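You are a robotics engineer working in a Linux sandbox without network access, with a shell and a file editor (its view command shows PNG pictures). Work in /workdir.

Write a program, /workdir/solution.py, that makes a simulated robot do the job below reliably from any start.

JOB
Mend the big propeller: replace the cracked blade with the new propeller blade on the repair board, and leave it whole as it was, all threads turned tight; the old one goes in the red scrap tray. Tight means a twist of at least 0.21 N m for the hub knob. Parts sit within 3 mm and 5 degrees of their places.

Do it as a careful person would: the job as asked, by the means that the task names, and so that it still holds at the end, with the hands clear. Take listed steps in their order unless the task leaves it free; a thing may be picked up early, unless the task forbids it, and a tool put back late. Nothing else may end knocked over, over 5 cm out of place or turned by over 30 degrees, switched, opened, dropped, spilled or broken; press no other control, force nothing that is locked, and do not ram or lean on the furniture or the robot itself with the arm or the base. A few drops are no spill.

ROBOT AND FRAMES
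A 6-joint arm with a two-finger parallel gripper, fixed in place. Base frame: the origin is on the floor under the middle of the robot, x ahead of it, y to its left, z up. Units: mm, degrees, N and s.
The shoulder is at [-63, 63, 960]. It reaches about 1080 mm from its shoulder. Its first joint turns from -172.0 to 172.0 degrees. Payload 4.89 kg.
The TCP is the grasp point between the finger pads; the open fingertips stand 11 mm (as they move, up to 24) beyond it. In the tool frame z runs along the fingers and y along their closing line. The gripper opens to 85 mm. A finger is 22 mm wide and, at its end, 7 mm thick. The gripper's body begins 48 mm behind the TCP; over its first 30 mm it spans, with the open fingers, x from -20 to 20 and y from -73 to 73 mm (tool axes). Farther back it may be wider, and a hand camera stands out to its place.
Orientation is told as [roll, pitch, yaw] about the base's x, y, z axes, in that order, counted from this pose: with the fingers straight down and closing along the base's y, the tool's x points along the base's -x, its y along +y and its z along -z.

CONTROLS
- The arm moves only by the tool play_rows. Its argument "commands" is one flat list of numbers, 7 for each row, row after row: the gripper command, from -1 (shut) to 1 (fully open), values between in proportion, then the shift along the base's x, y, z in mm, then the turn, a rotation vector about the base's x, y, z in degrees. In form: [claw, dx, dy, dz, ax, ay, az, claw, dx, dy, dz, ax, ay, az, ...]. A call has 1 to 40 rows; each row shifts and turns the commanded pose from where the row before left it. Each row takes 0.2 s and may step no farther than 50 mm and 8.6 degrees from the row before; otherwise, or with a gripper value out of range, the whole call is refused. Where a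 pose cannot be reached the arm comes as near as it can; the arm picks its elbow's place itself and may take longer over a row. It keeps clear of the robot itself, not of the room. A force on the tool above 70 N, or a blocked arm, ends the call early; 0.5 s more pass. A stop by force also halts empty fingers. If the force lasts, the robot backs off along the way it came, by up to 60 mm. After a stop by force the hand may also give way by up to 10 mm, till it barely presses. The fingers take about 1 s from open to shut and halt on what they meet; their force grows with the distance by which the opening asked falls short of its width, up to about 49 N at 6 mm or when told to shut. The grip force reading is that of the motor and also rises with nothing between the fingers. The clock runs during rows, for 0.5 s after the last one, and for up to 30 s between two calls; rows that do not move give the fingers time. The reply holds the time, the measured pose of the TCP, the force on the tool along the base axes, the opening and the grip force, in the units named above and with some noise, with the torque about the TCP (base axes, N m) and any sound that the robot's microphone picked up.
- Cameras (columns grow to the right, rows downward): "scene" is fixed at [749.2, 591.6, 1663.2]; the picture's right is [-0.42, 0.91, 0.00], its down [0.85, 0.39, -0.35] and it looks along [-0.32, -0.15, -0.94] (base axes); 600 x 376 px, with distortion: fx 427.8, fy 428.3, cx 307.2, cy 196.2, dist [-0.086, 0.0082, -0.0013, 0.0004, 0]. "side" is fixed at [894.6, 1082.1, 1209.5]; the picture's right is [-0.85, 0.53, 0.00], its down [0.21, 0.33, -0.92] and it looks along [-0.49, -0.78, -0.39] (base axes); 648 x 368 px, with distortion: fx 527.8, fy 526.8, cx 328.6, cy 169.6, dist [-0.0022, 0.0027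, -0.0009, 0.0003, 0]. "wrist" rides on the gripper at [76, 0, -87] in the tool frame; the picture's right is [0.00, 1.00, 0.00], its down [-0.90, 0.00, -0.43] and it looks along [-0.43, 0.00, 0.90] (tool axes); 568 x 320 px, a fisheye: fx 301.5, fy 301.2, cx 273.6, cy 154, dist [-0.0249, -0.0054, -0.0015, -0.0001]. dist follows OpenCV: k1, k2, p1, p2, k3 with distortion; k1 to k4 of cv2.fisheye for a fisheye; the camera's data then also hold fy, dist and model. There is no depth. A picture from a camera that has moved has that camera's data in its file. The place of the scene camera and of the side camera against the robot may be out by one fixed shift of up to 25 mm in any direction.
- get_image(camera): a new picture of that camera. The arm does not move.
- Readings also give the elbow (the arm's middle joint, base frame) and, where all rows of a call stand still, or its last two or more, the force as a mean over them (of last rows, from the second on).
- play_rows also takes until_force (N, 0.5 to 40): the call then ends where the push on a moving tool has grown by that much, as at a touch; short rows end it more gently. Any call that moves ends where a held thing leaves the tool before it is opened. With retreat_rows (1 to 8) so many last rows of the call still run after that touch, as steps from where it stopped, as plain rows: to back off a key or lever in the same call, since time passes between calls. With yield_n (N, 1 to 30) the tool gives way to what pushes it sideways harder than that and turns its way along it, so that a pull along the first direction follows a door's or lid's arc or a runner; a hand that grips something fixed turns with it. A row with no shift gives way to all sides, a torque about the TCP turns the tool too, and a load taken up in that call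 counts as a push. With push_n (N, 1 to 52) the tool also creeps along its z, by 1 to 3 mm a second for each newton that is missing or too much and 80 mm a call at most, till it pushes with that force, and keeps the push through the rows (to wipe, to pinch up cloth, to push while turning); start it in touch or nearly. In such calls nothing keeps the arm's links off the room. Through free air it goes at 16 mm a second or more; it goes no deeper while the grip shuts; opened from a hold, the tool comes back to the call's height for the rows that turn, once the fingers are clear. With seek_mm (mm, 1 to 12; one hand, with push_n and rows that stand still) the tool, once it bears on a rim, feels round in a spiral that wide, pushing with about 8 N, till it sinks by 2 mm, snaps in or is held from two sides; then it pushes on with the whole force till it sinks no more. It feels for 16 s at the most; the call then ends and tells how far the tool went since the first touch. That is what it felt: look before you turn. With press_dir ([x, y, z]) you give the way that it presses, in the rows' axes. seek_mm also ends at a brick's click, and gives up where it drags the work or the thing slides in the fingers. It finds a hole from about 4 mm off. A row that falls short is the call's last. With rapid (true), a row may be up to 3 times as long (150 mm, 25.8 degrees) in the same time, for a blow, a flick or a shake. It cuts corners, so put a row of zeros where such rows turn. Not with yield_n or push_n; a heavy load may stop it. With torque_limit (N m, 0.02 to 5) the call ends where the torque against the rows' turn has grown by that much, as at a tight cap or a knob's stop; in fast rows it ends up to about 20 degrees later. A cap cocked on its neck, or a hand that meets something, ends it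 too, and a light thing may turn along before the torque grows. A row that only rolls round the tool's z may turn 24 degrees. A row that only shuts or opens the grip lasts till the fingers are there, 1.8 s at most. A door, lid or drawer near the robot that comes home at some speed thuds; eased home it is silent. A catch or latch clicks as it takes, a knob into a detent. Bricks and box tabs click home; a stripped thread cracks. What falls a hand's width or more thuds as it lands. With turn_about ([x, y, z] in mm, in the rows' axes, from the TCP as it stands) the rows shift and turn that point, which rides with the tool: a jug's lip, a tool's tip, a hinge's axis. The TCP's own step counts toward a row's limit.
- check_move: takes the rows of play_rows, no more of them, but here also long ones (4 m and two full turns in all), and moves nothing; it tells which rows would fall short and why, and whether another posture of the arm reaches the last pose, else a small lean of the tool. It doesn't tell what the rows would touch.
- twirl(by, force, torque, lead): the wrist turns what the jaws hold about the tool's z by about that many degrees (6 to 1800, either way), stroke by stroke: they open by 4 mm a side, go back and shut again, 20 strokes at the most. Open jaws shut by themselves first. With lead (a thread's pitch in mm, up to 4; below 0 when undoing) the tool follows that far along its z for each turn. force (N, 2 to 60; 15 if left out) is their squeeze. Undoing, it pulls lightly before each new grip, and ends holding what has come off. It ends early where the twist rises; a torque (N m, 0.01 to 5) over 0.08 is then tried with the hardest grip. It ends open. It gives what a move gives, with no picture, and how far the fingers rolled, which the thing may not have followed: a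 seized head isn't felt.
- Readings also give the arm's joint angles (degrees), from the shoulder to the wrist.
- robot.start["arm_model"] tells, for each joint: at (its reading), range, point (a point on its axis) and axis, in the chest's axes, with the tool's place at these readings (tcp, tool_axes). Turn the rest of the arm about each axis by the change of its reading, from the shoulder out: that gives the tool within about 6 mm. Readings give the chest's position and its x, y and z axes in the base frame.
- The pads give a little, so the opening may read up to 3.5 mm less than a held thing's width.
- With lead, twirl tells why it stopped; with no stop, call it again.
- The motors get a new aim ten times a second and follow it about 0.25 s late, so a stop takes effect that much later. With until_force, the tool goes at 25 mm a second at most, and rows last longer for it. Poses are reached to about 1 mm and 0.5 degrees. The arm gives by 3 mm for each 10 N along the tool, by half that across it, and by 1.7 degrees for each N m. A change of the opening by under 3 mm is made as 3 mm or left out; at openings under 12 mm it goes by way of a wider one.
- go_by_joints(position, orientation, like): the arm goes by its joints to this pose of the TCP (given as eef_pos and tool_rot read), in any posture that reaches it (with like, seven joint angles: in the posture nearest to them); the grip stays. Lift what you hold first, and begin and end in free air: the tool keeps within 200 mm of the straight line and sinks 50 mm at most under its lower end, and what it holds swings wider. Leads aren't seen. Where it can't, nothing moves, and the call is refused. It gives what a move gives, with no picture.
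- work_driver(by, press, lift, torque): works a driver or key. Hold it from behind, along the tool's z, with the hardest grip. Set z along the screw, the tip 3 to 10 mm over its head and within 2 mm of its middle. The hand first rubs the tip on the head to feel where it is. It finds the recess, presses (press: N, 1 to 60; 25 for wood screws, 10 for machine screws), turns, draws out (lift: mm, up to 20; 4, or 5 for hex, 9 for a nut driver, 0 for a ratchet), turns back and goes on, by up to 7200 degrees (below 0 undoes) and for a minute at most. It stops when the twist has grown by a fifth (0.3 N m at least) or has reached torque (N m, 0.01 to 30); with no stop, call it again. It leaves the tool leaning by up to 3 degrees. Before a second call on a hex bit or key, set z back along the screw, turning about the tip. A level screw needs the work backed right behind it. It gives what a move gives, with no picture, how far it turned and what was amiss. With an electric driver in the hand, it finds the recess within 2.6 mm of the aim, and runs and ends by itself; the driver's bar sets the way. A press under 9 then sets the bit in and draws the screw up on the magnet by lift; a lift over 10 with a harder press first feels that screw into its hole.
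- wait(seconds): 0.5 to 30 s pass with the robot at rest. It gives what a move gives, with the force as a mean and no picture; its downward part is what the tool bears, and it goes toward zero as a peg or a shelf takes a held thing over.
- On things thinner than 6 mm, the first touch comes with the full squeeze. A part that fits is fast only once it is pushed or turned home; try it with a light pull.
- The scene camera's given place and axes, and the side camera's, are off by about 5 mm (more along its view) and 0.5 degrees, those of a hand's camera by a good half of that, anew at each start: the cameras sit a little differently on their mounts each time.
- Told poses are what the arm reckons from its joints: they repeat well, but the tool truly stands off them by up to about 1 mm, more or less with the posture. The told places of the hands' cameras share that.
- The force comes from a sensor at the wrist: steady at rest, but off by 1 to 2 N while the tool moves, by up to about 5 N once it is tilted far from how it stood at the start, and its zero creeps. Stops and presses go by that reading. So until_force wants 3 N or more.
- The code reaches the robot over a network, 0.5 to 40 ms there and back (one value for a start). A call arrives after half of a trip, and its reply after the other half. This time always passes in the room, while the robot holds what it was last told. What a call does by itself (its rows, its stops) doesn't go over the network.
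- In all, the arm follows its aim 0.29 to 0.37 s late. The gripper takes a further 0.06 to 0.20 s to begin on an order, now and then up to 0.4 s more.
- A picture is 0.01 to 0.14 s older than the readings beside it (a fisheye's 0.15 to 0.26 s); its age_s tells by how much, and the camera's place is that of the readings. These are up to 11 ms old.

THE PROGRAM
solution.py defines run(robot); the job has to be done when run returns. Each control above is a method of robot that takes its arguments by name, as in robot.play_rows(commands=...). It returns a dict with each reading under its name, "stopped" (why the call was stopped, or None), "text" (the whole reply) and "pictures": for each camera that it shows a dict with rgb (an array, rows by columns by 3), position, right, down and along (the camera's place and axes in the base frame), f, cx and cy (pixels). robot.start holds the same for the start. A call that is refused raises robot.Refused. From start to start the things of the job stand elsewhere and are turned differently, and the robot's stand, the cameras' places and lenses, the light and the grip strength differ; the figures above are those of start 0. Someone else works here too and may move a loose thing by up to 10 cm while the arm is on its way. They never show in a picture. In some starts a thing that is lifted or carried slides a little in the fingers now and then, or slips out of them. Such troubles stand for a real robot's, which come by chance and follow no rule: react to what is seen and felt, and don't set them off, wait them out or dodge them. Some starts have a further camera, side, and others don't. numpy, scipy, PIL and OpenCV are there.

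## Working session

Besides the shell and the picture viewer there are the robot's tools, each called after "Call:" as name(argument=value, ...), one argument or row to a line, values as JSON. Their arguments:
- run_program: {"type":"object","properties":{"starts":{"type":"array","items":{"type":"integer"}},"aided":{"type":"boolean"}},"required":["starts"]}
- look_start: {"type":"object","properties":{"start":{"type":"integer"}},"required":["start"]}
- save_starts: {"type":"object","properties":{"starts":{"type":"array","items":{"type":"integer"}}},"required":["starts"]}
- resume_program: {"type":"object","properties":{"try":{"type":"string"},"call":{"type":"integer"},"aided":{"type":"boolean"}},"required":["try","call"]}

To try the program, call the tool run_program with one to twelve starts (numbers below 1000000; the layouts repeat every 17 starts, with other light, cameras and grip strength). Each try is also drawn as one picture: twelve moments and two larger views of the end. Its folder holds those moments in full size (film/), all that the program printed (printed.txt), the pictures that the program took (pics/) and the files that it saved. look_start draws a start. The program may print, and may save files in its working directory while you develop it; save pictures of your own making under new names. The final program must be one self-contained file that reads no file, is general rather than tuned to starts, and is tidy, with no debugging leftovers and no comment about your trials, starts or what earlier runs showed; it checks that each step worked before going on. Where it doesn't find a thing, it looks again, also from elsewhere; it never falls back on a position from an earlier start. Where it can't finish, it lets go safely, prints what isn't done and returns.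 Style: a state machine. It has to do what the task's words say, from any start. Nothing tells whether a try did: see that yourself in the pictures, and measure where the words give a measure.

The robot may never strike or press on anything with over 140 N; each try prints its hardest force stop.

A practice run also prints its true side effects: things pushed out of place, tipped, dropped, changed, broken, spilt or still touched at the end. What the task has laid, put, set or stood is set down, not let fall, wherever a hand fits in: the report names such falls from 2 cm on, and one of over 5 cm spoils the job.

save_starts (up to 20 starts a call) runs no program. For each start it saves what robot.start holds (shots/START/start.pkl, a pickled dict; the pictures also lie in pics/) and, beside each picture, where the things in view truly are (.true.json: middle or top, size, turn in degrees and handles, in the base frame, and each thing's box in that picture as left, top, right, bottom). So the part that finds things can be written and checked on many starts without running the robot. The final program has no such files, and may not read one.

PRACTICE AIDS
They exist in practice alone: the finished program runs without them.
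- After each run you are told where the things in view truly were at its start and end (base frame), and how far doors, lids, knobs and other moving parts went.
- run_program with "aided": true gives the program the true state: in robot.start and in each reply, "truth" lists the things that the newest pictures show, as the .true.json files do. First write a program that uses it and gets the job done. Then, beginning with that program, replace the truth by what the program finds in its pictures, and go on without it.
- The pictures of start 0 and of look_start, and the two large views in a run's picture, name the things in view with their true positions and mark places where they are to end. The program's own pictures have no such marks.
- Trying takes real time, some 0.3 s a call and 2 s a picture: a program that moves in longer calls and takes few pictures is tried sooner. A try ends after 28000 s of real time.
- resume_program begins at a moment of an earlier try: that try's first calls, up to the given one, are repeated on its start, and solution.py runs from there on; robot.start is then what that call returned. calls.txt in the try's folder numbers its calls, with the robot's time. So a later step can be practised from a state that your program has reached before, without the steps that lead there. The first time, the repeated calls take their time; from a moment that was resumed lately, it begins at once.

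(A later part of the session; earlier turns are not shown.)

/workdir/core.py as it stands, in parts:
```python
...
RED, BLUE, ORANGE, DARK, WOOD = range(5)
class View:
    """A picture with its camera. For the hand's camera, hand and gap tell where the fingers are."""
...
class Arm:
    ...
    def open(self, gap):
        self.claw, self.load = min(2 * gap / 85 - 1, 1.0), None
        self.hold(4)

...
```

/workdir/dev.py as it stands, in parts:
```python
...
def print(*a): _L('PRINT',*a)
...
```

Call:
run_program(
  starts=[1701,1702,1703,1704,1705,1706,1707,1708,1709,1710,1711,1712],
)

```text
start 1701: the program ran to its end; ended at 728 s after 335 calls; force stops 0; side effects: none; picture: runs/028_start1701/film.png
truly, at the start (base frame, mm): propeller blade middle [670.0, 567.0, 812.0], turned 135.0 degrees; propeller blade middle [532.0, 536.0, 778.0], turned -45.0 degrees; hub yoke middle [739.0, 499.0, 820.0], turned -45.0 degrees; hub knob middle [739.0, 499.0, 832.0], turned -45.0 degrees; cracked blade middle [808.0, 430.0, 812.0], turned -45.0 degrees; scrap top [781.0, 286.0, 766.0], turned -45.0 degrees; propeller nut middle [326.0, 888.0, 907.0], turned -45.0 degrees; aisle side heavy motor middle [326.0, 888.0, 860.0], turned to 0.0 degrees (shut 0.0, open 360.0)
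truly, at the end (base frame, mm): propeller blade middle [670.0, 568.0, 812.0], turned 134.0 degrees; propeller blade middle [807.0, 429.0, 812.0], turned -45.0 degrees; hub yoke middle [739.0, 498.0, 820.0], turned -45.0 degrees; hub knob middle [739.0, 498.0, 832.0], turned -149.0 degrees; cracked blade middle [782.0, 284.0, 772.0], turned -45.0 degrees; scrap top [781.0, 286.0, 766.0], turned -45.0 degrees; propeller stand middle [739.0, 498.0, 797.0], turned -45.0 degrees; repair board middle [696.0, 456.0, 767.0], turned -45.0 degrees; red scrap tray middle [781.0, 286.0, 775.0], turned -45.0 degrees; lock nut middle [822.0, 672.0, 877.0], turned -45.0 degrees; aisle side propeller middle [806.0, 679.0, 870.0], turned -45.0 degrees; aisle side small motor middle [822.0, 672.0, 857.0], turned to 0.0 degrees (shut 0.0, open 360.0); lock nut middle [1019.0, 620.0, 877.0], turned -45.0 degrees; outer propeller middle [1019.0, 604.0, 870.0], turned -45.0 degrees; outer small motor middle [1019.0, 620.0, 857.0], turned to -0.0 degrees (shut 0.0, open 360.0); phone middle [782.0, 816.0, 828.0], turned -48.0 degrees
truly, parts that move: aisle side heavy motor turns from 0 (shut) to 360 (open) degrees: 0 at the start, 0 to 0 on the way, 0 at the end; aisle side small motor turns from 0 (shut) to 360 (open) degrees: 0 at the start, 0 to 0 on the way, 0 at the end; outer small motor turns from 0 (shut) to 360 (open) degrees: -0 at the start, -0 to -0 on the way, -0 at the end; battery strap turns from 0 (shut) to 150 (open) degrees: -0 at the start, -0 to -0 on the way, -0 at the end; phone stand turns from 0 (shut) to 44 (open) degrees: 44 at the start, 44 to 44 on the way, 44 at the end; receiver power button slides from 0 (shut) to 1 (open) mm: -0 at the start, -0 to -0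 on the way, -0 at the end; receiver band button slides from 0 (shut) to 1 (open) mm: -0 at the start, -0 to -0 on the way, -0 at the end; phone power button slides from 0 (shut) to 1 (open) mm: -0 at the start, -0 to -0 on the way, -0 at the end
The propeller is mended.

start 1702: the program ran to its end; ended at 885 s after 469 calls; force stops 0; side effects: none; picture: runs/028_start1702/film.png
truly, at the start (base frame, mm): propeller blade middle [635.0, 603.0, 812.0], turned 135.0 degrees; propeller blade middle [497.0, 571.0, 778.0], turned -45.0 degrees; hub yoke middle [704.0, 534.0, 820.0], turned -45.0 degrees; hub knob middle [704.0, 534.0, 832.0], turned -45.0 degrees; cracked blade middle [773.0, 465.0, 812.0], turned -45.0 degrees; scrap top [746.0, 322.0, 766.0], turned -45.0 degrees
truly, at the end (base frame, mm): propeller blade middle [635.0, 603.0, 812.0], turned 134.0 degrees; propeller blade middle [772.0, 464.0, 812.0], turned -45.0 degrees; hub yoke middle [703.0, 533.0, 820.0], turned -45.0 degrees; hub knob middle [703.0, 534.0, 832.0], turned -147.0 degrees; cracked blade middle [747.0, 320.0, 772.0], turned -45.0 degrees; scrap top [746.0, 322.0, 766.0], turned -45.0 degrees; propeller stand middle [703.0, 534.0, 797.0], turned -45.0 degrees; repair board middle [661.0, 491.0, 767.0], turned -45.0 degrees; red scrap tray middle [746.0, 322.0, 775.0], turned -45.0 degrees; lock nut middle [787.0, 708.0, 877.0], turned -45.0 degrees; aisle side propeller middle [771.0, 715.0, 870.0], turned -45.0 degrees; aisle side small motor middle [787.0, 708.0, 857.0], turned to 0.0 degrees (shut 0.0, open 360.0); lock nut middle [984.0, 655.0, 877.0], turned -45.0 degrees; outer propeller middle [983.0, 639.0, 870.0], turned -45.0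 degrees; outer small motor middle [984.0, 655.0, 857.0], turned to -0.0 degrees (shut 0.0, open 360.0); phone middle [747.0, 851.0, 828.0], turned -48.0 degrees
truly, parts that move: aisle side small motor turns from 0 (shut) to 360 (open) degrees: 0 at the start, 0 to 0 on the way, 0 at the end; outer small motor turns from 0 (shut) to 360 (open) degrees: -0 at the start, -0 to -0 on the way, -0 at the end; battery strap turns from 0 (shut) to 150 (open) degrees: -0 at the start, -0 to -0 on the way, -0 at the end; phone stand turns from 0 (shut) to 44 (open) degrees: 44 at the start, 44 to 44 on the way, 44 at the end; phone power button slides from 0 (shut) to 1 (open) mm: -0 at the start, -0 to -0 on the way, -0 at the end; aisle side heavy motor turns from 0 (shut) to 360 (open) degrees: 0 at the start, 0 to 0 on the way, 0 at the end; receiver record button slides from 0 (shut) to 1 (open) mm: -0 at the start, -0 to -0 on the way, -0 at the end; inner whip aerial turns from 0 (shut) to 75 (open) degrees: -0 at the start, -0 to -0 on the way, -0 at the end
The propeller is mended.

start 1703: the program ran to its end; ended at 710 s after 341 calls; force stops 0; side effects: none; picture: runs/028_start1703/film.png
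truly, at the start (base frame, mm): propeller blade middle [705.0, 603.0, 812.0], turned 135.0 degrees; propeller blade middle [567.0, 571.0, 778.0], turned -45.0 degrees; hub yoke middle [774.0, 534.0, 820.0], turned -45.0 degrees; hub knob middle [774.0, 534.0, 832.0], turned -45.0 degrees; cracked blade middle [843.0, 465.0, 812.0], turned -45.0 degrees; scrap top [817.0, 322.0, 766.0], turned -45.0 degrees
truly, at the end (base frame, mm): propeller blade middle [705.0, 603.0, 812.0], turned 135.0 degrees; propeller blade middle [842.0, 464.0, 812.0], turned -45.0 degrees; hub yoke middle [774.0, 534.0, 820.0], turned -45.0 degrees; hub knob middle [774.0, 534.0, 832.0], turned -136.0 degrees; cracked blade middle [817.0, 321.0, 772.0], turned -45.0 degrees; scrap top [817.0, 322.0, 766.0], turned -45.0 degrees; propeller stand middle [774.0, 534.0, 797.0], turned -45.0 degrees; repair board middle [732.0, 491.0, 767.0], turned -45.0 degrees; red scrap tray middle [817.0, 322.0, 775.0], turned -45.0 degrees; lock nut middle [857.0, 708.0, 877.0], turned -45.0 degrees; aisle side propeller middle [842.0, 715.0, 870.0], turned -45.0 degrees; aisle side small motor middle [857.0, 708.0, 857.0], turned to 0.0 degrees (shut 0.0, open 360.0); lock nut middle [1054.0, 655.0, 877.0], turned -45.0 degrees; outer propeller middle [1054.0, 639.0, 870.0], turned -45.0 degrees; outer small motor middle [1054.0, 655.0, 857.0], turned to -0.0 degrees (shut 0.0, open 360.0); phone middle [818.0, 851.0, 828.0], turned -48.0 degrees
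truly, parts that move: aisle side small motor turns from 0 (shut) to 360 (open) degrees: 0 at the start, 0 to 0 on the way, 0 at the end; outer small motor turns from 0 (shut) to 360 (open) degrees: -0 at the start, -0 to -0 on the way, -0 at the end; battery strap turns from 0 (shut) to 150 (open) degrees: -0 at the start, -0 to -0 on the way, -0 at the end; phone stand turns from 0 (shut) to 44 (open) degrees: 44 at the start, 44 to 44 on the way, 44 at the end; receiver band button slides from 0 (shut) to 1 (open) mm: -0 at the start, -0 to -0 on the way, -0 at the end; phone power button slides from 0 (shut) to 1 (open) mm: -0 at the start, -0 to -0 on the way, -0 at the end; aisle side heavy motor turns from 0 (shut) to 360 (open) degrees: 0 at the start, 0 to 0 on the way, 0 at the end; receiver record button slides from 0 (shut) to 1 (open) mm: -0 at the start, -0 to -0 on the way, -0 at the end
The propeller is mended.

start 1704: the program ran to its end; ended at 856 s after 413 calls; force stops 0; side effects: none; picture: runs/028_start1704/film.png
truly, at the start (base frame, mm): propeller blade middle [635.0, 532.0, 812.0], turned 135.0 degrees; propeller blade middle [497.0, 500.0, 778.0], turned -45.0 degrees; hub yoke middle [704.0, 463.0, 820.0], turned -45.0 degrees; hub knob middle [704.0, 463.0, 832.0], turned -45.0 degrees; cracked blade middle [773.0, 394.0, 812.0], turned -45.0 degrees; scrap top [746.0, 251.0, 766.0], turned -45.0 degrees; red scrap tray middle [746.0, 251.0, 775.0], turned -45.0 degrees
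truly, at the end (base frame, mm): propeller blade middle [635.0, 532.0, 812.0], turned 135.0 degrees; propeller blade middle [772.0, 393.0, 812.0], turned -45.0 degrees; hub yoke middle [704.0, 463.0, 820.0], turned -45.0 degrees; hub knob middle [704.0, 462.0, 832.0], turned 160.0 degrees; cracked blade middle [747.0, 251.0, 772.0], turned -45.0 degrees; scrap top [746.0, 251.0, 766.0], turned -45.0 degrees; propeller stand middle [704.0, 462.0, 797.0], turned -45.0 degrees; repair board middle [661.0, 421.0, 767.0], turned -45.0 degrees; red scrap tray middle [746.0, 251.0, 775.0], turned -45.0 degrees; lock nut middle [787.0, 637.0, 877.0], turned -45.0 degrees; aisle side propeller middle [771.0, 644.0, 870.0], turned -45.0 degrees; aisle side small motor middle [787.0, 637.0, 857.0], turned to 0.0 degrees (shut 0.0, open 360.0); lock nut middle [984.0, 584.0, 877.0], turned -45.0 degrees; outer propeller middle [983.0, 569.0, 870.0], turned -45.0 degrees; outer small motor middle [984.0, 584.0, 857.0], turned to -0.0 degrees (shut 0.0, open 360.0); phone middle [747.0, 781.0, 828.0], turned -48.0 degrees
truly, parts that move: aisle side small motor turns from 0 (shut) to 360 (open) degrees: 0 at the start, 0 to 0 on the way, 0 at the end; outer small motor turns from 0 (shut) to 360 (open) degrees: -0 at the start, -0 to -0 on the way, -0 at the end; battery strap turns from 0 (shut) to 150 (open) degrees: -0 at the start, -0 to -0 on the way, -0 at the end; phone stand turns from 0 (shut) to 44 (open) degrees: 44 at the start, 44 to 44 on the way, 44 at the end; phone power button slides from 0 (shut) to 1 (open) mm: -0 at the start, -0 to -0 on the way, -0 at the end; aisle side heavy motor turns from 0 (shut) to 360 (open) degrees: 0 at the start, 0 to 0 on the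 way, 0 at the end; inner whip aerial turns from 0 (shut) to 75 (open) degrees: -0 at the start, -0 to -0 on the way, -0 at the end; receiver band button slides from 0 (shut) to 1 (open) mm: -0 at the start, -0 to -0 on the way, -0 at the end
The propeller is mended.

start 1705: the program ran to its end; ended at 737 s after 344 calls; force stops 0; side effects: none; picture: runs/028_start1705/film.png
truly, at the start (base frame, mm): propeller blade middle [635.0, 674.0, 812.0], turned 135.0 degrees; propeller blade middle [497.0, 642.0, 778.0], turned -45.0 degrees; hub yoke middle [704.0, 605.0, 820.0], turned -45.0 degrees; hub knob middle [704.0, 605.0, 832.0], turned -45.0 degrees; cracked blade middle [773.0, 536.0, 812.0], turned -45.0 degrees; scrap top [746.0, 392.0, 766.0], turned -45.0 degrees
truly, at the end (base frame, mm): propeller blade middle [635.0, 673.0, 812.0], turned 135.0 degrees; propeller blade middle [772.0, 535.0, 812.0], turned -46.0 degrees; hub yoke middle [704.0, 604.0, 820.0], turned -46.0 degrees; hub knob middle [703.0, 604.0, 832.0], turned -148.0 degrees; cracked blade middle [747.0, 390.0, 772.0], turned -45.0 degrees; scrap top [746.0, 392.0, 766.0], turned -45.0 degrees; propeller stand middle [703.0, 604.0, 797.0], turned -45.0 degrees; repair board middle [661.0, 562.0, 767.0], turned -45.0 degrees; red scrap tray middle [746.0, 392.0, 775.0], turned -45.0 degrees; lock nut middle [787.0, 778.0, 877.0], turned -45.0 degrees; aisle side propeller middle [771.0, 785.0, 870.0], turned -45.0 degrees; aisle side small motor middle [787.0, 778.0, 857.0], turned to 0.0 degrees (shut 0.0, open 360.0); lock nut middle [984.0, 726.0, 877.0], turned -45.0 degrees; outer propeller middle [983.0, 710.0, 870.0], turned -45.0 degrees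; outer small motor middle [984.0, 726.0, 857.0], turned to -0.0 degrees (shut 0.0, open 360.0); phone middle [747.0, 922.0, 828.0], turned -48.0 degrees
truly, parts that move: aisle side small motor turns from 0 (shut) to 360 (open) degrees: 0 at the start, 0 to 0 on the way, 0 at the end; battery strap turns from 0 (shut) to 150 (open) degrees: -0 at the start, -0 to -0 on the way, -0 at the end; outer small motor turns from 0 (shut) to 360 (open) degrees: -0 at the start, -0 to -0 on the way, -0 at the end; phone stand turns from 0 (shut) to 44 (open) degrees: 44 at the start, 44 to 44 on the way, 44 at the end; receiver power button slides from 0 (shut) to 1 (open) mm: -0 at the start, -0 to -0 on the way, -0 at the end; receiver search button slides from 0 (shut) to 1 (open) mm: -0 at the start, -0 to -0 on the way, -0 at the end; phone power button slides from 0 (shut) to 1 (open) mm: -0 at the start, -0 to -0 on the way, -0 at the end; aisle side heavy motor turns from 0 (shut) to 360 (open) degrees: 0 at the start, 0 to 0 on the way, 0 at the end
The propeller is mended.

start 1706: the program ran to its end; ended at 732 s after 335 calls; force stops 0; side effects: none; picture: runs/028_start1706/film.png
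truly, at the start (base frame, mm): propeller blade middle [599.0, 567.0, 812.0], turned 135.0 degrees; propeller blade middle [461.0, 536.0, 778.0], turned -45.0 degrees; hub yoke middle [668.0, 499.0, 820.0], turned -45.0 degrees; hub knob middle [668.0, 499.0, 832.0], turned -45.0 degrees; cracked blade middle [737.0, 430.0, 812.0], turned -45.0 degrees; scrap top [711.0, 286.0, 766.0], turned -45.0 degrees
truly, at the end (base frame, mm): propeller blade middle [599.0, 568.0, 812.0], turned 135.0 degrees; propeller blade middle [736.0, 429.0, 812.0], turned -45.0 degrees; hub yoke middle [668.0, 498.0, 820.0], turned -45.0 degrees; hub knob middle [668.0, 498.0, 832.0], turned -148.0 degrees; cracked blade middle [711.0, 285.0, 772.0], turned -45.0 degrees; scrap top [711.0, 286.0, 766.0], turned -45.0 degrees; propeller stand middle [668.0, 498.0, 797.0], turned -45.0 degrees; repair board middle [626.0, 456.0, 767.0], turned -45.0 degrees; red scrap tray middle [711.0, 286.0, 775.0], turned -45.0 degrees; lock nut middle [751.0, 672.0, 877.0], turned -45.0 degrees; aisle side propeller middle [736.0, 679.0, 870.0], turned -45.0 degrees; aisle side small motor middle [751.0, 672.0, 857.0], turned to 0.0 degrees (shut 0.0, open 360.0); lock nut middle [948.0, 620.0, 877.0], turned -45.0 degrees; outer propeller middle [948.0, 604.0, 870.0], turned -45.0 degrees; outer small motor middle [948.0, 620.0, 857.0], turned to -0.0 degrees (shut 0.0, open 360.0); phone middle [711.0, 816.0, 828.0], turned -48.0 degrees
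truly, parts that move: aisle side small motor turns from 0 (shut) to 360 (open) degrees: 0 at the start, 0 to 0 on the way, 0 at the end; outer small motor turns from 0 (shut) to 360 (open) degrees: -0 at the start, -0 to -0 on the way, -0 at the end; receiver power button slides from 0 (shut) to 1 (open) mm: -0 at the start, -0 to -0 on the way, -0 at the end; receiver search button slides from 0 (shut) to 1 (open) mm: -0 at the start, -0 to -0 on the way, -0 at the end; receiver band button slides from 0 (shut) to 1 (open) mm: -0 at the start, -0 to -0 on the way, -0 at the end; phone power button slides from 0 (shut) to 1 (open) mm: -0 at the start, -0 to -0 on the way, -0 at the end; aisle side heavy motor turns from 0 (shut) to 360 (open) degrees: 0 at the start, 0 to 0 on the way, 0 at the end; receiver record button slides from 0 (shut) to 1 (open) mm: -0 at the start, -0 to -0 on the way, -0 at the end
The propeller is mended.

start 1707: the program ran to its end; ended at 759 s after 365 calls; force stops 0; side effects: none; picture: runs/028_start1707/film.png
truly, at the start (base frame, mm): propeller blade middle [564.0, 674.0, 812.0], turned 135.0 degrees; propeller blade middle [426.0, 642.0, 778.0], turned -45.0 degrees; hub yoke middle [633.0, 605.0, 820.0], turned -45.0 degrees; hub knob middle [633.0, 605.0, 832.0], turned -45.0 degrees; cracked blade middle [702.0, 536.0, 812.0], turned -45.0 degrees; scrap top [675.0, 392.0, 766.0], turned -45.0 degrees; repair board middle [590.0, 562.0, 767.0], turned -45.0 degrees; propeller stand middle [633.0, 605.0, 797.0], turned -45.0 degrees; red scrap tray middle [675.0, 392.0, 775.0], turned -45.0 degrees
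truly, at the end (base frame, mm): propeller blade middle [564.0, 674.0, 812.0], turned 134.0 degrees; propeller blade middle [701.0, 535.0, 812.0], turned -45.0 degrees; hub yoke middle [632.0, 605.0, 820.0], turned -45.0 degrees; hub knob middle [633.0, 605.0, 832.0], turned -148.0 degrees; cracked blade middle [676.0, 391.0, 772.0], turned -45.0 degrees; scrap top [675.0, 392.0, 766.0], turned -45.0 degrees; propeller stand middle [633.0, 605.0, 797.0], turned -45.0 degrees; repair board middle [590.0, 562.0, 767.0], turned -45.0 degrees; red scrap tray middle [675.0, 392.0, 775.0], turned -45.0 degrees; lock nut middle [716.0, 778.0, 877.0], turned -45.0 degrees; aisle side propeller middle [700.0, 785.0, 870.0], turned -45.0 degrees; aisle side small motor middle [716.0, 778.0, 857.0], turned to 0.0 degrees (shut 0.0, open 360.0); phone power button middle [705.0, 899.0, 853.0], slid to -0.0 (shut 0.0, open 1.0); lock nut middle [913.0, 726.0, 877.0], turned -45.0 degrees; outer propeller middle [913.0, 710.0, 870.0], turned -45.0 degrees; outer small motor middle [913.0, 726.0, 857.0], turned to -0.0 degrees (shut 0.0, open 360.0)
truly, parts that move: aisle side small motor turns from 0 (shut) to 360 (open) degrees: 0 at the start, 0 to 0 on the way, 0 at the end; outer small motor turns from 0 (shut) to 360 (open) degrees: -0 at the start, -0 to -0 on the way, -0 at the end; phone power button slides from 0 (shut) to 1 (open) mm: -0 at the start, -0 to -0 on the way, -0 at the end; receiver power button slides from 0 (shut) to 1 (open) mm: -0 at the start, -0 to -0 on the way, -0 at the end; receiver search button slides from 0 (shut) to 1 (open) mm: -0 at the start, -0 to -0 on the way, -0 at the end; aisle side heavy motor turns from 0 (shut) to 360 (open) degrees: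 0 at the start, 0 to 0 on the way, 0 at the end; receiver record button slides from 0 (shut) to 1 (open) mm: -0 at the start, -0 to -0 on the way, -0 at the end; receiver band button slides from 0 (shut) to 1 (open) mm: -0 at the start, -0 to -0 on the way, -0 at the end
The propeller is mended.

start 1708: the program ran to its end; ended at 724 s after 336 calls; force stops 0; side effects: none; picture: runs/028_start1708/film.png
truly, at the start (base frame, mm): propeller blade middle [670.0, 567.0, 812.0], turned 135.0 degrees; propeller blade middle [532.0, 536.0, 778.0], turned -45.0 degrees; hub yoke middle [739.0, 499.0, 820.0], turned -45.0 degrees; hub knob middle [739.0, 499.0, 832.0], turned -45.0 degrees; cracked blade middle [808.0, 430.0, 812.0], turned -45.0 degrees; scrap top [781.0, 286.0, 766.0], turned -45.0 degrees; propeller nut middle [326.0, 888.0, 907.0], turned -45.0 degrees; aisle side heavy motor middle [326.0, 888.0, 860.0], turned to 0.0 degrees (shut 0.0, open 360.0)
truly, at the end (base frame, mm): propeller blade middle [670.0, 567.0, 812.0], turned 135.0 degrees; propeller blade middle [808.0, 429.0, 812.0], turned -45.0 degrees; hub yoke middle [739.0, 498.0, 820.0], turned -45.0 degrees; hub knob middle [739.0, 498.0, 832.0], turned -147.0 degrees; cracked blade middle [783.0, 285.0, 772.0], turned -45.0 degrees; scrap top [781.0, 286.0, 766.0], turned -45.0 degrees; propeller stand middle [739.0, 498.0, 797.0], turned -45.0 degrees; repair board middle [696.0, 456.0, 767.0], turned -45.0 degrees; red scrap tray middle [781.0, 286.0, 775.0], turned -45.0 degrees; lock nut middle [822.0, 672.0, 877.0], turned -45.0 degrees; aisle side propeller middle [806.0, 679.0, 870.0], turned -45.0 degrees; aisle side small motor middle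 [822.0, 672.0, 857.0], turned to 0.0 degrees (shut 0.0, open 360.0); lock nut middle [1019.0, 620.0, 877.0], turned -45.0 degrees; outer propeller middle [1019.0, 604.0, 870.0], turned -45.0 degrees; outer small motor middle [1019.0, 620.0, 857.0], turned to -0.0 degrees (shut 0.0, open 360.0); phone middle [782.0, 816.0, 828.0], turned -48.0 degrees
truly, parts that move: aisle side heavy motor turns from 0 (shut) to 360 (open) degrees: 0 at the start, 0 to 0 on the way, 0 at the end; aisle side small motor turns from 0 (shut) to 360 (open) degrees: 0 at the start, 0 to 0 on the way, 0 at the end; outer small motor turns from 0 (shut) to 360 (open) degrees: -0 at the start, -0 to -0 on the way, -0 at the end; battery strap turns from 0 (shut) to 150 (open) degrees: -0 at the start, -0 to -0 on the way, -0 at the end; inner whip aerial turns from 0 (shut) to 75 (open) degrees: -0 at the start, -0 to -0 on the way, -0 at the end; phone power button slides from 0 (shut) to 1 (open) mm: -0 at the start, -0 to -0 on the way, -0 at the end; receiver record button slides from 0 (shut) to 1 (open) mm: -0 at the start, -0 to -0 on the way, -0 at the end; receiver band button slides from 0 (shut) to 1 (open) mm: -0 at the start, -0 to -0 on the way, -0 at the end
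The propeller is mended.

start 1709: the program ran to its end; ended at 724 s after 341 calls; force stops 0; side effects: none; picture: runs/028_start1709/film.png
truly, at the start (base frame, mm): propeller blade middle [635.0, 603.0, 812.0], turned 135.0 degrees; propeller blade middle [497.0, 571.0, 778.0], turned -45.0 degrees; hub yoke middle [704.0, 534.0, 820.0], turned -45.0 degrees; hub knob middle [704.0, 534.0, 832.0], turned -45.0 degrees; cracked blade middle [773.0, 465.0, 812.0], turned -45.0 degrees; scrap top [746.0, 322.0, 766.0], turned -45.0 degrees; red scrap tray middle [746.0, 322.0, 775.0], turned -45.0 degrees; repair board middle [661.0, 491.0, 767.0], turned -45.0 degrees; propeller stand middle [704.0, 534.0, 797.0], turned -45.0 degrees
truly, at the end (base frame, mm): propeller blade middle [635.0, 603.0, 812.0], turned 135.0 degrees; propeller blade middle [772.0, 465.0, 812.0], turned -46.0 degrees; hub yoke middle [704.0, 534.0, 820.0], turned -45.0 degrees; hub knob middle [704.0, 534.0, 832.0], turned -146.0 degrees; cracked blade middle [747.0, 320.0, 772.0], turned -45.0 degrees; scrap top [746.0, 322.0, 766.0], turned -45.0 degrees; propeller stand middle [704.0, 534.0, 797.0], turned -45.0 degrees; repair board middle [661.0, 491.0, 767.0], turned -45.0 degrees; red scrap tray middle [746.0, 322.0, 775.0], turned -45.0 degrees; lock nut middle [787.0, 708.0, 877.0], turned -45.0 degrees; aisle side propeller middle [771.0, 715.0, 870.0], turned -45.0 degrees; aisle side small motor middle [787.0, 708.0, 857.0], turned to 0.0 degrees (shut 0.0, open 360.0); lock nut middle [984.0, 655.0, 877.0], turned -45.0 degrees; outer propeller middle [983.0, 639.0, 870.0], turned -45.0 degrees; outer small motor middle [984.0, 655.0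, 857.0], turned to -0.0 degrees (shut 0.0, open 360.0); phone middle [747.0, 851.0, 828.0], turned -48.0 degrees
truly, parts that move: aisle side small motor turns from 0 (shut) to 360 (open) degrees: 0 at the start, 0 to 0 on the way, 0 at the end; outer small motor turns from 0 (shut) to 360 (open) degrees: -0 at the start, -0 to -0 on the way, -0 at the end; battery strap turns from 0 (shut) to 150 (open) degrees: -0 at the start, -0 to -0 on the way, -0 at the end; phone stand turns from 0 (shut) to 44 (open) degrees: 44 at the start, 44 to 44 on the way, 44 at the end; receiver power button slides from 0 (shut) to 1 (open) mm: -0 at the start, -0 to -0 on the way, -0 at the end; receiver search button slides from 0 (shut) to 1 (open) mm: -0 at the start, -0 to -0 on the way, -0 at the end; phone power button slides from 0 (shut) to 1 (open) mm: -0 at the start, -0 to -0 on the way, -0 at the end; aisle side heavy motor turns from 0 (shut) to 360 (open) degrees: 0 at the start, 0 to 0 on the way, 0 at the end
The propeller is mended.

start 1710: the program ran to its end; ended at 713 s after 341 calls; force stops 0; side effects: none; picture: runs/028_start1710/film.png
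truly, at the start (base frame, mm): propeller blade middle [705.0, 603.0, 812.0], turned 135.0 degrees; propeller blade middle [567.0, 571.0, 778.0], turned -45.0 degrees; hub yoke middle [774.0, 534.0, 820.0], turned -45.0 degrees; hub knob middle [774.0, 534.0, 832.0], turned -45.0 degrees; cracked blade middle [843.0, 465.0, 812.0], turned -45.0 degrees; scrap top [817.0, 322.0, 766.0], turned -45.0 degrees
truly, at the end (base frame, mm): propeller blade middle [705.0, 604.0, 812.0], turned 135.0 degrees; propeller blade middle [842.0, 465.0, 812.0], turned -46.0 degrees; hub yoke middle [774.0, 535.0, 820.0], turned -45.0 degrees; hub knob middle [774.0, 534.0, 832.0], turned -146.0 degrees; cracked blade middle [818.0, 321.0, 772.0], turned -45.0 degrees; scrap top [817.0, 322.0, 766.0], turned -45.0 degrees; propeller stand middle [774.0, 534.0, 797.0], turned -45.0 degrees; repair board middle [732.0, 492.0, 767.0], turned -45.0 degrees; red scrap tray middle [817.0, 322.0, 775.0], turned -45.0 degrees; lock nut middle [857.0, 708.0, 877.0], turned -45.0 degrees; aisle side propeller middle [841.0, 715.0, 870.0], turned -45.0 degrees; aisle side small motor middle [857.0, 708.0, 857.0], turned to 0.0 degrees (shut 0.0, open 360.0); lock nut middle [1054.0, 655.0, 877.0], turned -45.0 degrees; outer propeller middle [1054.0, 640.0, 870.0], turned -45.0 degrees; outer small motor middle [1054.0, 655.0, 857.0], turned to -0.0 degrees (shut 0.0, open 360.0); phone middle [817.0, 852.0, 828.0], turned -48.0 degrees
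truly, parts that move: aisle side small motor turns from 0 (shut) to 360 (open) degrees: 0 at the start, 0 to 0 on the way, 0 at the end; outer small motor turns from 0 (shut) to 360 (open) degrees: -0 at the start, -0 to -0 on the way, -0 at the end; battery strap turns from 0 (shut) to 150 (open) degrees: -0 at the start, -0 to -0 on the way, -0 at the end; phone stand turns from 0 (shut) to 44 (open) degrees: 44 at the start, 44 to 44 on the way, 44 at the end; phone power button slides from 0 (shut) to 1 (open) mm: -0 at the start, -0 to -0 on the way, -0 at the end; aisle side heavy motor turns from 0 (shut) to 360 (open) degrees: 0 at the start, 0 to 0 on the way, 0 at the end; receiver record button slides from 0 (shut) to 1 (open) mm: -0 at the start, -0 to -0 on the way, -0 at the end; inner whip aerial turns from 0 (shut) to 75 (open) degrees: -0 at the start, -0 to -0 on the way, -0 at the end
The propeller is mended.

start 1711: the program ran to its end; ended at 728 s after 339 calls; force stops 0; side effects: none; picture: runs/028_start1711/film.png
truly, at the start (base frame, mm): propeller blade middle [635.0, 532.0, 812.0], turned 135.0 degrees; propeller blade middle [497.0, 500.0, 778.0], turned -45.0 degrees; hub yoke middle [704.0, 463.0, 820.0], turned -45.0 degrees; hub knob middle [704.0, 463.0, 832.0], turned -45.0 degrees; cracked blade middle [773.0, 394.0, 812.0], turned -45.0 degrees; scrap top [746.0, 251.0, 766.0], turned -45.0 degrees; repair board middle [661.0, 421.0, 767.0], turned -45.0 degrees
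truly, at the end (base frame, mm): propeller blade middle [635.0, 533.0, 812.0], turned 135.0 degrees; propeller blade middle [772.0, 394.0, 812.0], turned -45.0 degrees; hub yoke middle [703.0, 463.0, 820.0], turned -45.0 degrees; hub knob middle [703.0, 463.0, 832.0], turned -149.0 degrees; cracked blade middle [747.0, 250.0, 772.0], turned -45.0 degrees; scrap top [746.0, 251.0, 766.0], turned -45.0 degrees; propeller stand middle [703.0, 463.0, 797.0], turned -45.0 degrees; repair board middle [661.0, 421.0, 767.0], turned -45.0 degrees; red scrap tray middle [746.0, 251.0, 775.0], turned -45.0 degrees; lock nut middle [787.0, 637.0, 877.0], turned -45.0 degrees; aisle side propeller middle [771.0, 644.0, 870.0], turned -45.0 degrees; aisle side small motor middle [787.0, 637.0, 857.0], turned to 0.0 degrees (shut 0.0, open 360.0); lock nut middle [984.0, 584.0, 877.0], turned -45.0 degrees; outer propeller middle [983.0, 569.0, 870.0], turned -45.0 degrees; outer small motor middle [984.0, 584.0, 857.0], turned to -0.0 degrees (shut 0.0, open 360.0); phone middle [747.0, 781.0, 828.0], turned -48.0 degrees
truly, parts that move: aisle side small motor turns from 0 (shut) to 360 (open) degrees: 0 at the start, 0 to 0 on the way, 0 at the end; outer small motor turns from 0 (shut) to 360 (open) degrees: -0 at the start, -0 to -0 on the way, -0 at the end; battery strap turns from 0 (shut) to 150 (open) degrees: -0 at the start, -0 to -0 on the way, -0 at the end; phone stand turns from 0 (shut) to 44 (open) degrees: 44 at the start, 44 to 44 on the way, 44 at the end; receiver power button slides from 0 (shut) to 1 (open) mm: -0 at the start, -0 to -0 on the way, -0 at the end; receiver search button slides from 0 (shut) to 1 (open) mm: -0 at the start, -0 to -0 on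 the way, -0 at the end; phone power button slides from 0 (shut) to 1 (open) mm: -0 at the start, -0 to -0 on the way, -0 at the end; aisle side heavy motor turns from 0 (shut) to 360 (open) degrees: 0 at the start, 0 to 0 on the way, 0 at the end
The propeller is mended.

start 1712: the program ran to its end; ended at 724 s after 343 calls; force stops 0; side effects: none; picture: runs/028_start1712/film.png
truly, at the start (base frame, mm): propeller blade middle [635.0, 674.0, 812.0], turned 135.0 degrees; propeller blade middle [497.0, 642.0, 778.0], turned -45.0 degrees; hub yoke middle [704.0, 605.0, 820.0], turned -45.0 degrees; hub knob middle [704.0, 605.0, 832.0], turned -45.0 degrees; cracked blade middle [773.0, 536.0, 812.0], turned -45.0 degrees; scrap top [746.0, 392.0, 766.0], turned -45.0 degrees; red scrap tray middle [746.0, 392.0, 775.0], turned -45.0 degrees
truly, at the end (base frame, mm): propeller blade middle [635.0, 674.0, 812.0], turned 135.0 degrees; propeller blade middle [772.0, 535.0, 812.0], turned -46.0 degrees; hub yoke middle [703.0, 604.0, 820.0], turned -45.0 degrees; hub knob middle [703.0, 604.0, 832.0], turned -146.0 degrees; cracked blade middle [747.0, 391.0, 772.0], turned -45.0 degrees; scrap top [746.0, 392.0, 766.0], turned -45.0 degrees; propeller stand middle [703.0, 604.0, 797.0], turned -45.0 degrees; repair board middle [661.0, 562.0, 767.0], turned -45.0 degrees; red scrap tray middle [746.0, 392.0, 775.0], turned -45.0 degrees; lock nut middle [787.0, 778.0, 877.0], turned -45.0 degrees; aisle side propeller middle [771.0, 785.0, 870.0], turned -45.0 degrees; aisle side small motor middle [787.0, 778.0, 857.0], turned to 0.0 degrees (shut 0.0, open 360.0); lock nut middle [984.0, 726.0, 877.0], turned -45.0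 degrees; outer propeller middle [983.0, 710.0, 870.0], turned -45.0 degrees; outer small motor middle [984.0, 726.0, 857.0], turned to -0.0 degrees (shut 0.0, open 360.0); phone middle [747.0, 922.0, 828.0], turned -48.0 degrees
truly, parts that move: aisle side small motor turns from 0 (shut) to 360 (open) degrees: 0 at the start, 0 to 0 on the way, 0 at the end; outer small motor turns from 0 (shut) to 360 (open) degrees: -0 at the start, -0 to -0 on the way, -0 at the end; battery strap turns from 0 (shut) to 150 (open) degrees: -0 at the start, -0 to -0 on the way, -0 at the end; phone stand turns from 0 (shut) to 44 (open) degrees: 44 at the start, 44 to 44 on the way, 44 at the end; receiver search button slides from 0 (shut) to 1 (open) mm: -0 at the start, -0 to -0 on the way, -0 at the end; receiver band button slides from 0 (shut) to 1 (open) mm: -0 at the start, -0 to -0 on the way, -0 at the end; phone power button slides from 0 (shut) to 1 (open) mm: -0 at the start, -0 to -0 on the way, -0 at the end; aisle side heavy motor turns from 0 (shut) to 360 (open) degrees: 0 at the start, 0 to 0 on the way, 0 at the end
The propeller is mended.
```

```bash
cd /workdir; for s in 1702 1704 1707 1703; do echo "-- $s"; grep -n twirl runs/028_start$s/calls.txt | cut -d: -f2- | cut -c1-110; tail -1 runs/028_start$s/calls.txt | cut -c1-80; done; cat runs/028_*/printed.txt | sort | uniq -c; tail -1 runs/026_start46/calls.txt | cut -c1-60; ls runs/028_start1704
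```

```text
-- 1702
71 140.3 s twirl
73 205.4 s twirl
75 267.2 s twirl
421 732.8 s twirl
423 797.8 s twirl
425 834.7 s twirl
469 884.7 s get_image
-- 1704
71 143.2 s twirl
73 206.7 s twirl
75 254.3 s twirl
286 559.7 s twirl
288 625.8 s twirl
290 666.0 s twirl
322 726.2 s twirl
369 803.4 s twirl
413 856.4 s get_image
-- 1707
72 144.9 s twirl
74 210.9 s twirl
76 258.9 s twirl
317 606.5 s twirl
319 672.4 s twirl
321 709.6 s twirl
365 759.3 s get_image
-- 1703
75 144.4 s twirl
77 221.1 s twirl
79 253.9 s twirl
292 563.4 s twirl
294 627.4 s twirl
296 656.5 s twirl
341 709.5 s get_image
     12 The propeller is mended.
473 964.0 s get_image
calls.txt
film
film.png
pics
printed.txt
solution.py
```

View /workdir/runs/028_start1704/film.png

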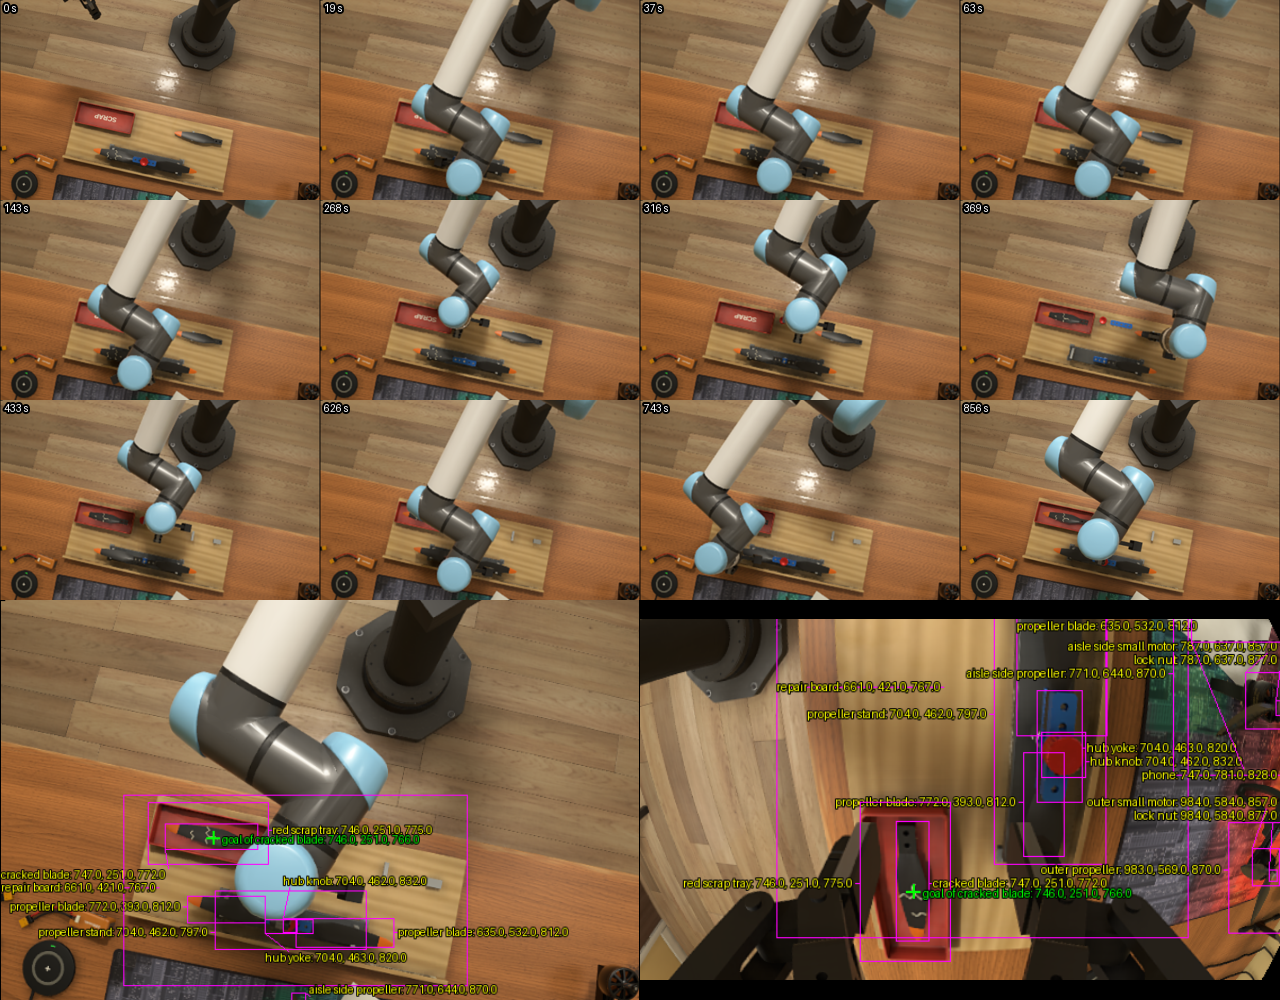

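```bash
cd /workdir; ls runs/028_start1702/pics | grep png | wc -l; ls runs/028_start1709/pics | grep png | wc -l; for s in 1702 1709; do grep get_image runs/028_start$s/calls.txt | awk '{printf "%s ",$1}'; echo; done; grep -c check_move runs/028_start1702/calls.txt runs/028_start1709/calls.txt; ls runs/028_start1702/pics | head -5
```

```text
92
68
5 9 13 17 21 25 29 33 43 47 51 55 59 63 67 83 90 94 98 102 108 114 121 128 132 138 144 148 155 159 165 171 175 182 186 192 198 202 209 213 219 225 229 236 240 246 252 256 263 267 271 275 284 290 291 298 302 306 310 314 318 324 330 336 344 348 352 356 360 366 372 377 385 389 393 397 401 407 413 418 431 435 444 449 453 457 461 465 469 
5 9 13 17 21 25 29 33 44 48 52 56 60 64 68 84 91 95 99 103 109 115 122 129 133 137 141 150 156 157 164 168 172 176 180 184 190 196 202 207 215 219 223 227 231 237 243 249 257 261 265 269 273 279 285 290 303 307 316 321 325 329 333 337 341 
runs/028_start1702/calls.txt:75
runs/028_start1709/calls.txt:55
000_scene.json
000_scene.png
000_side.json
000_side.png
000_wrist.json
```

View /workdir/runs/028_start1702/film.png

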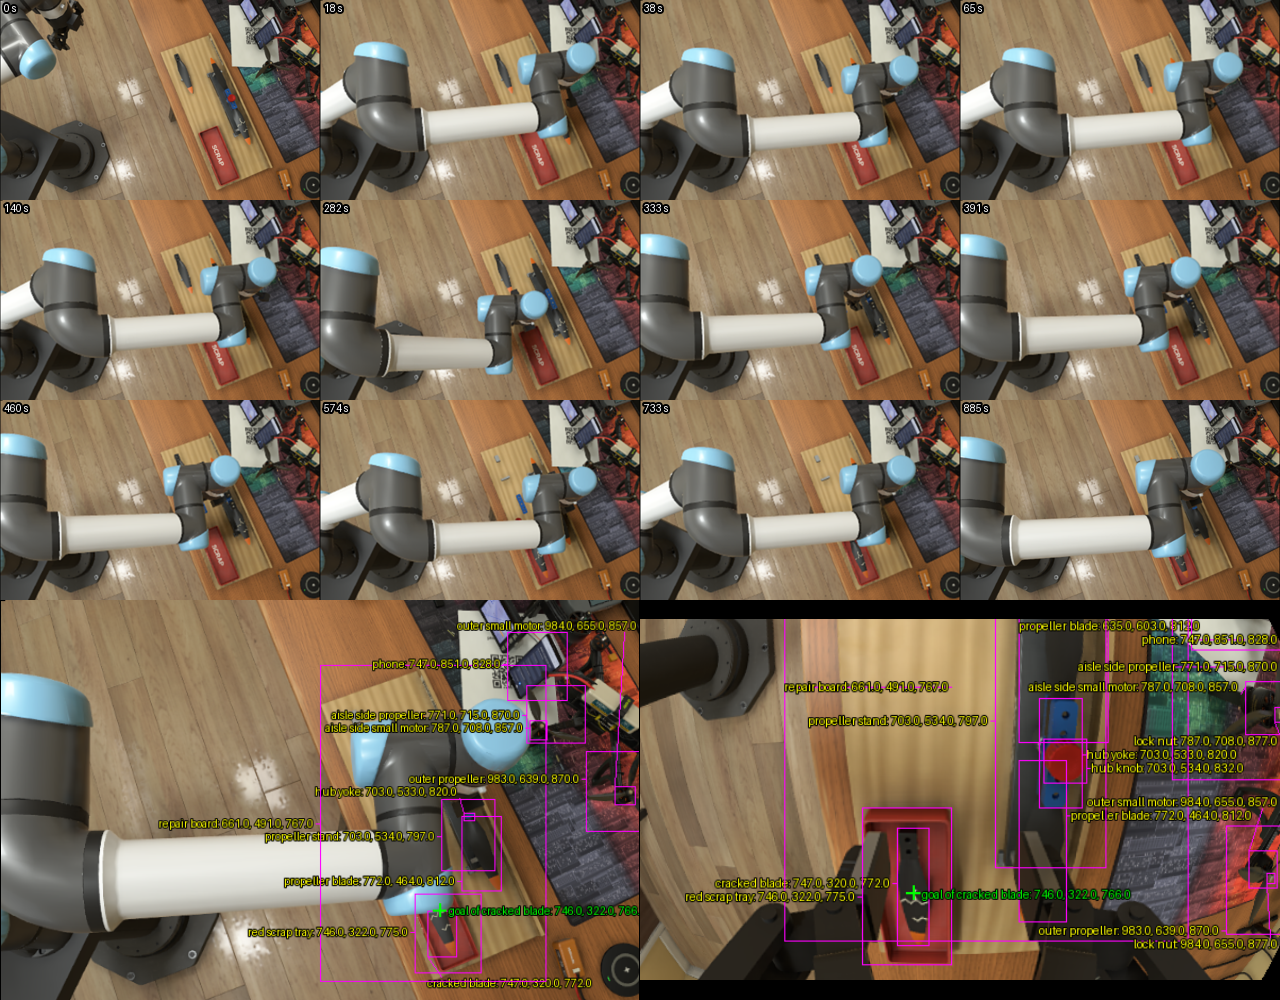

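```bash
cd /workdir && ls runs/028_start1702/pics | grep png | tr '\n' ' ' | cut -c1-900; python3 - <<'EOF'
import glob,cv2,numpy as np
fs=sorted(glob.glob('runs/028_start1702/pics/*wrist.png'))[1:]
ims=[cv2.imread(fs[i]) for i in (10,23,28,33,38,43)]
cv2.imwrite('v/a.png',np.vstack([np.hstack(ims[i:i+2]) for i in (0,2,4)]))
print(); print([fs[i] for i in (10,23)])
EOF
```

```text
000_scene.png 000_side.png 000_wrist.png 006_wrist.png 010_wrist.png 015_wrist.png 019_wrist.png 024_wrist.png 029_wrist.png 033_wrist.png 038_wrist.png 050_wrist.png 055_wrist.png 059_wrist.png 064_wrist.png 069_wrist.png 073_wrist.png 078_wrist.png 099_wrist.png 106_wrist.png 110_wrist.png 115_wrist.png 119_wrist.png 125_wrist.png 132_wrist.png 139_wrist.png 147_wrist.png 151_wrist.png 157_wrist.png 164_wrist.png 168_wrist.png 175_wrist.png 179_wrist.png 186_wrist.png 192_wrist.png 196_wrist.png 204_wrist.png 208_wrist.png 214_wrist.png 221_wrist.png 225_wrist.png 232_wrist.png 236_wrist.png 243_wrist.png 249_wrist.png 253_wrist.png 260_wrist.png 265_wrist.png 271_wrist.png 277_wrist.png 281_wrist.png 289_wrist.png 293_wrist.png 297_wrist.png 301_wrist.png 310_wrist.png 317_wrist.png 318_wrist.png 325_wrist.png 329_wrist.png 333_wrist.png 337_wrist.png 342_wrist.png 346_wrist.png 352_w

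['runs/028_start1702/pics/059_wrist.png', 'runs/028_start1702/pics/147_wrist.png']
```

View /workdir/v/a.png

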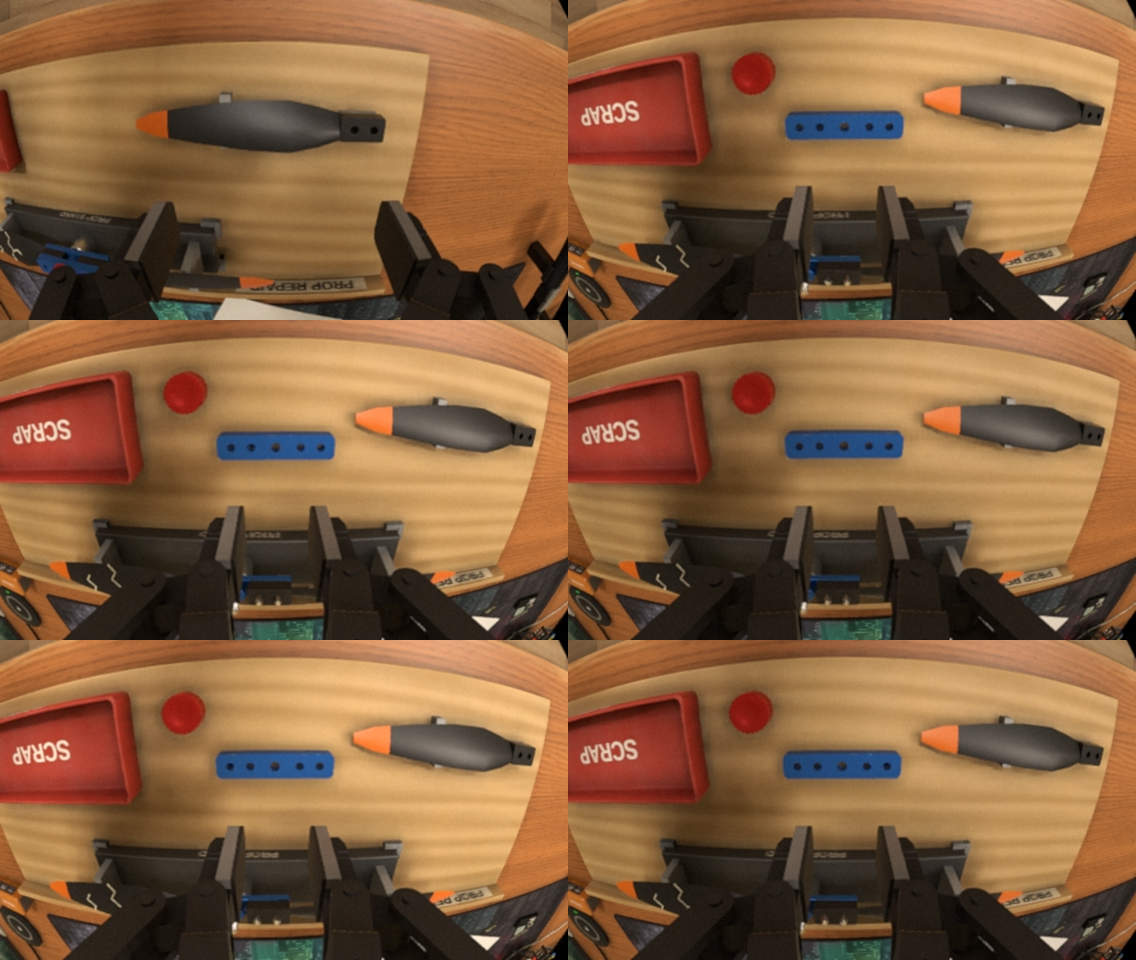

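```bash
cd /workdir && cat > t11.py <<'EOF'
import glob,cv2,json,numpy as np,sys
from core import *
def load(f):
    d=json.load(open(f[:-4]+'.json')); d['rgb']=cv2.imread(f)[...,::-1]; return View(d)
out=[]
for r in sorted(glob.glob('runs/028_*')):
    fs=sorted(glob.glob(r+'/pics/*wrist.png'))[1:]
    v=load(fs[8]); m=v.colours[...,WOOD]>0.5
    im=v.rgb[...,::-1].copy(); im[~m]*=0.35; out.append(cv2.resize(im,None,fx=.6,fy=.6))
cv2.imwrite('v/a.png',np.vstack([np.hstack(out[i:i+3]) for i in range(0,12,3)]))
EOF
python3 t11.py
```

```text
[ WARN:0@0.368] global loadsave.cpp:1063 imwrite_ Unsupported depth image for selected encoder is fallbacked to CV_8U.
```

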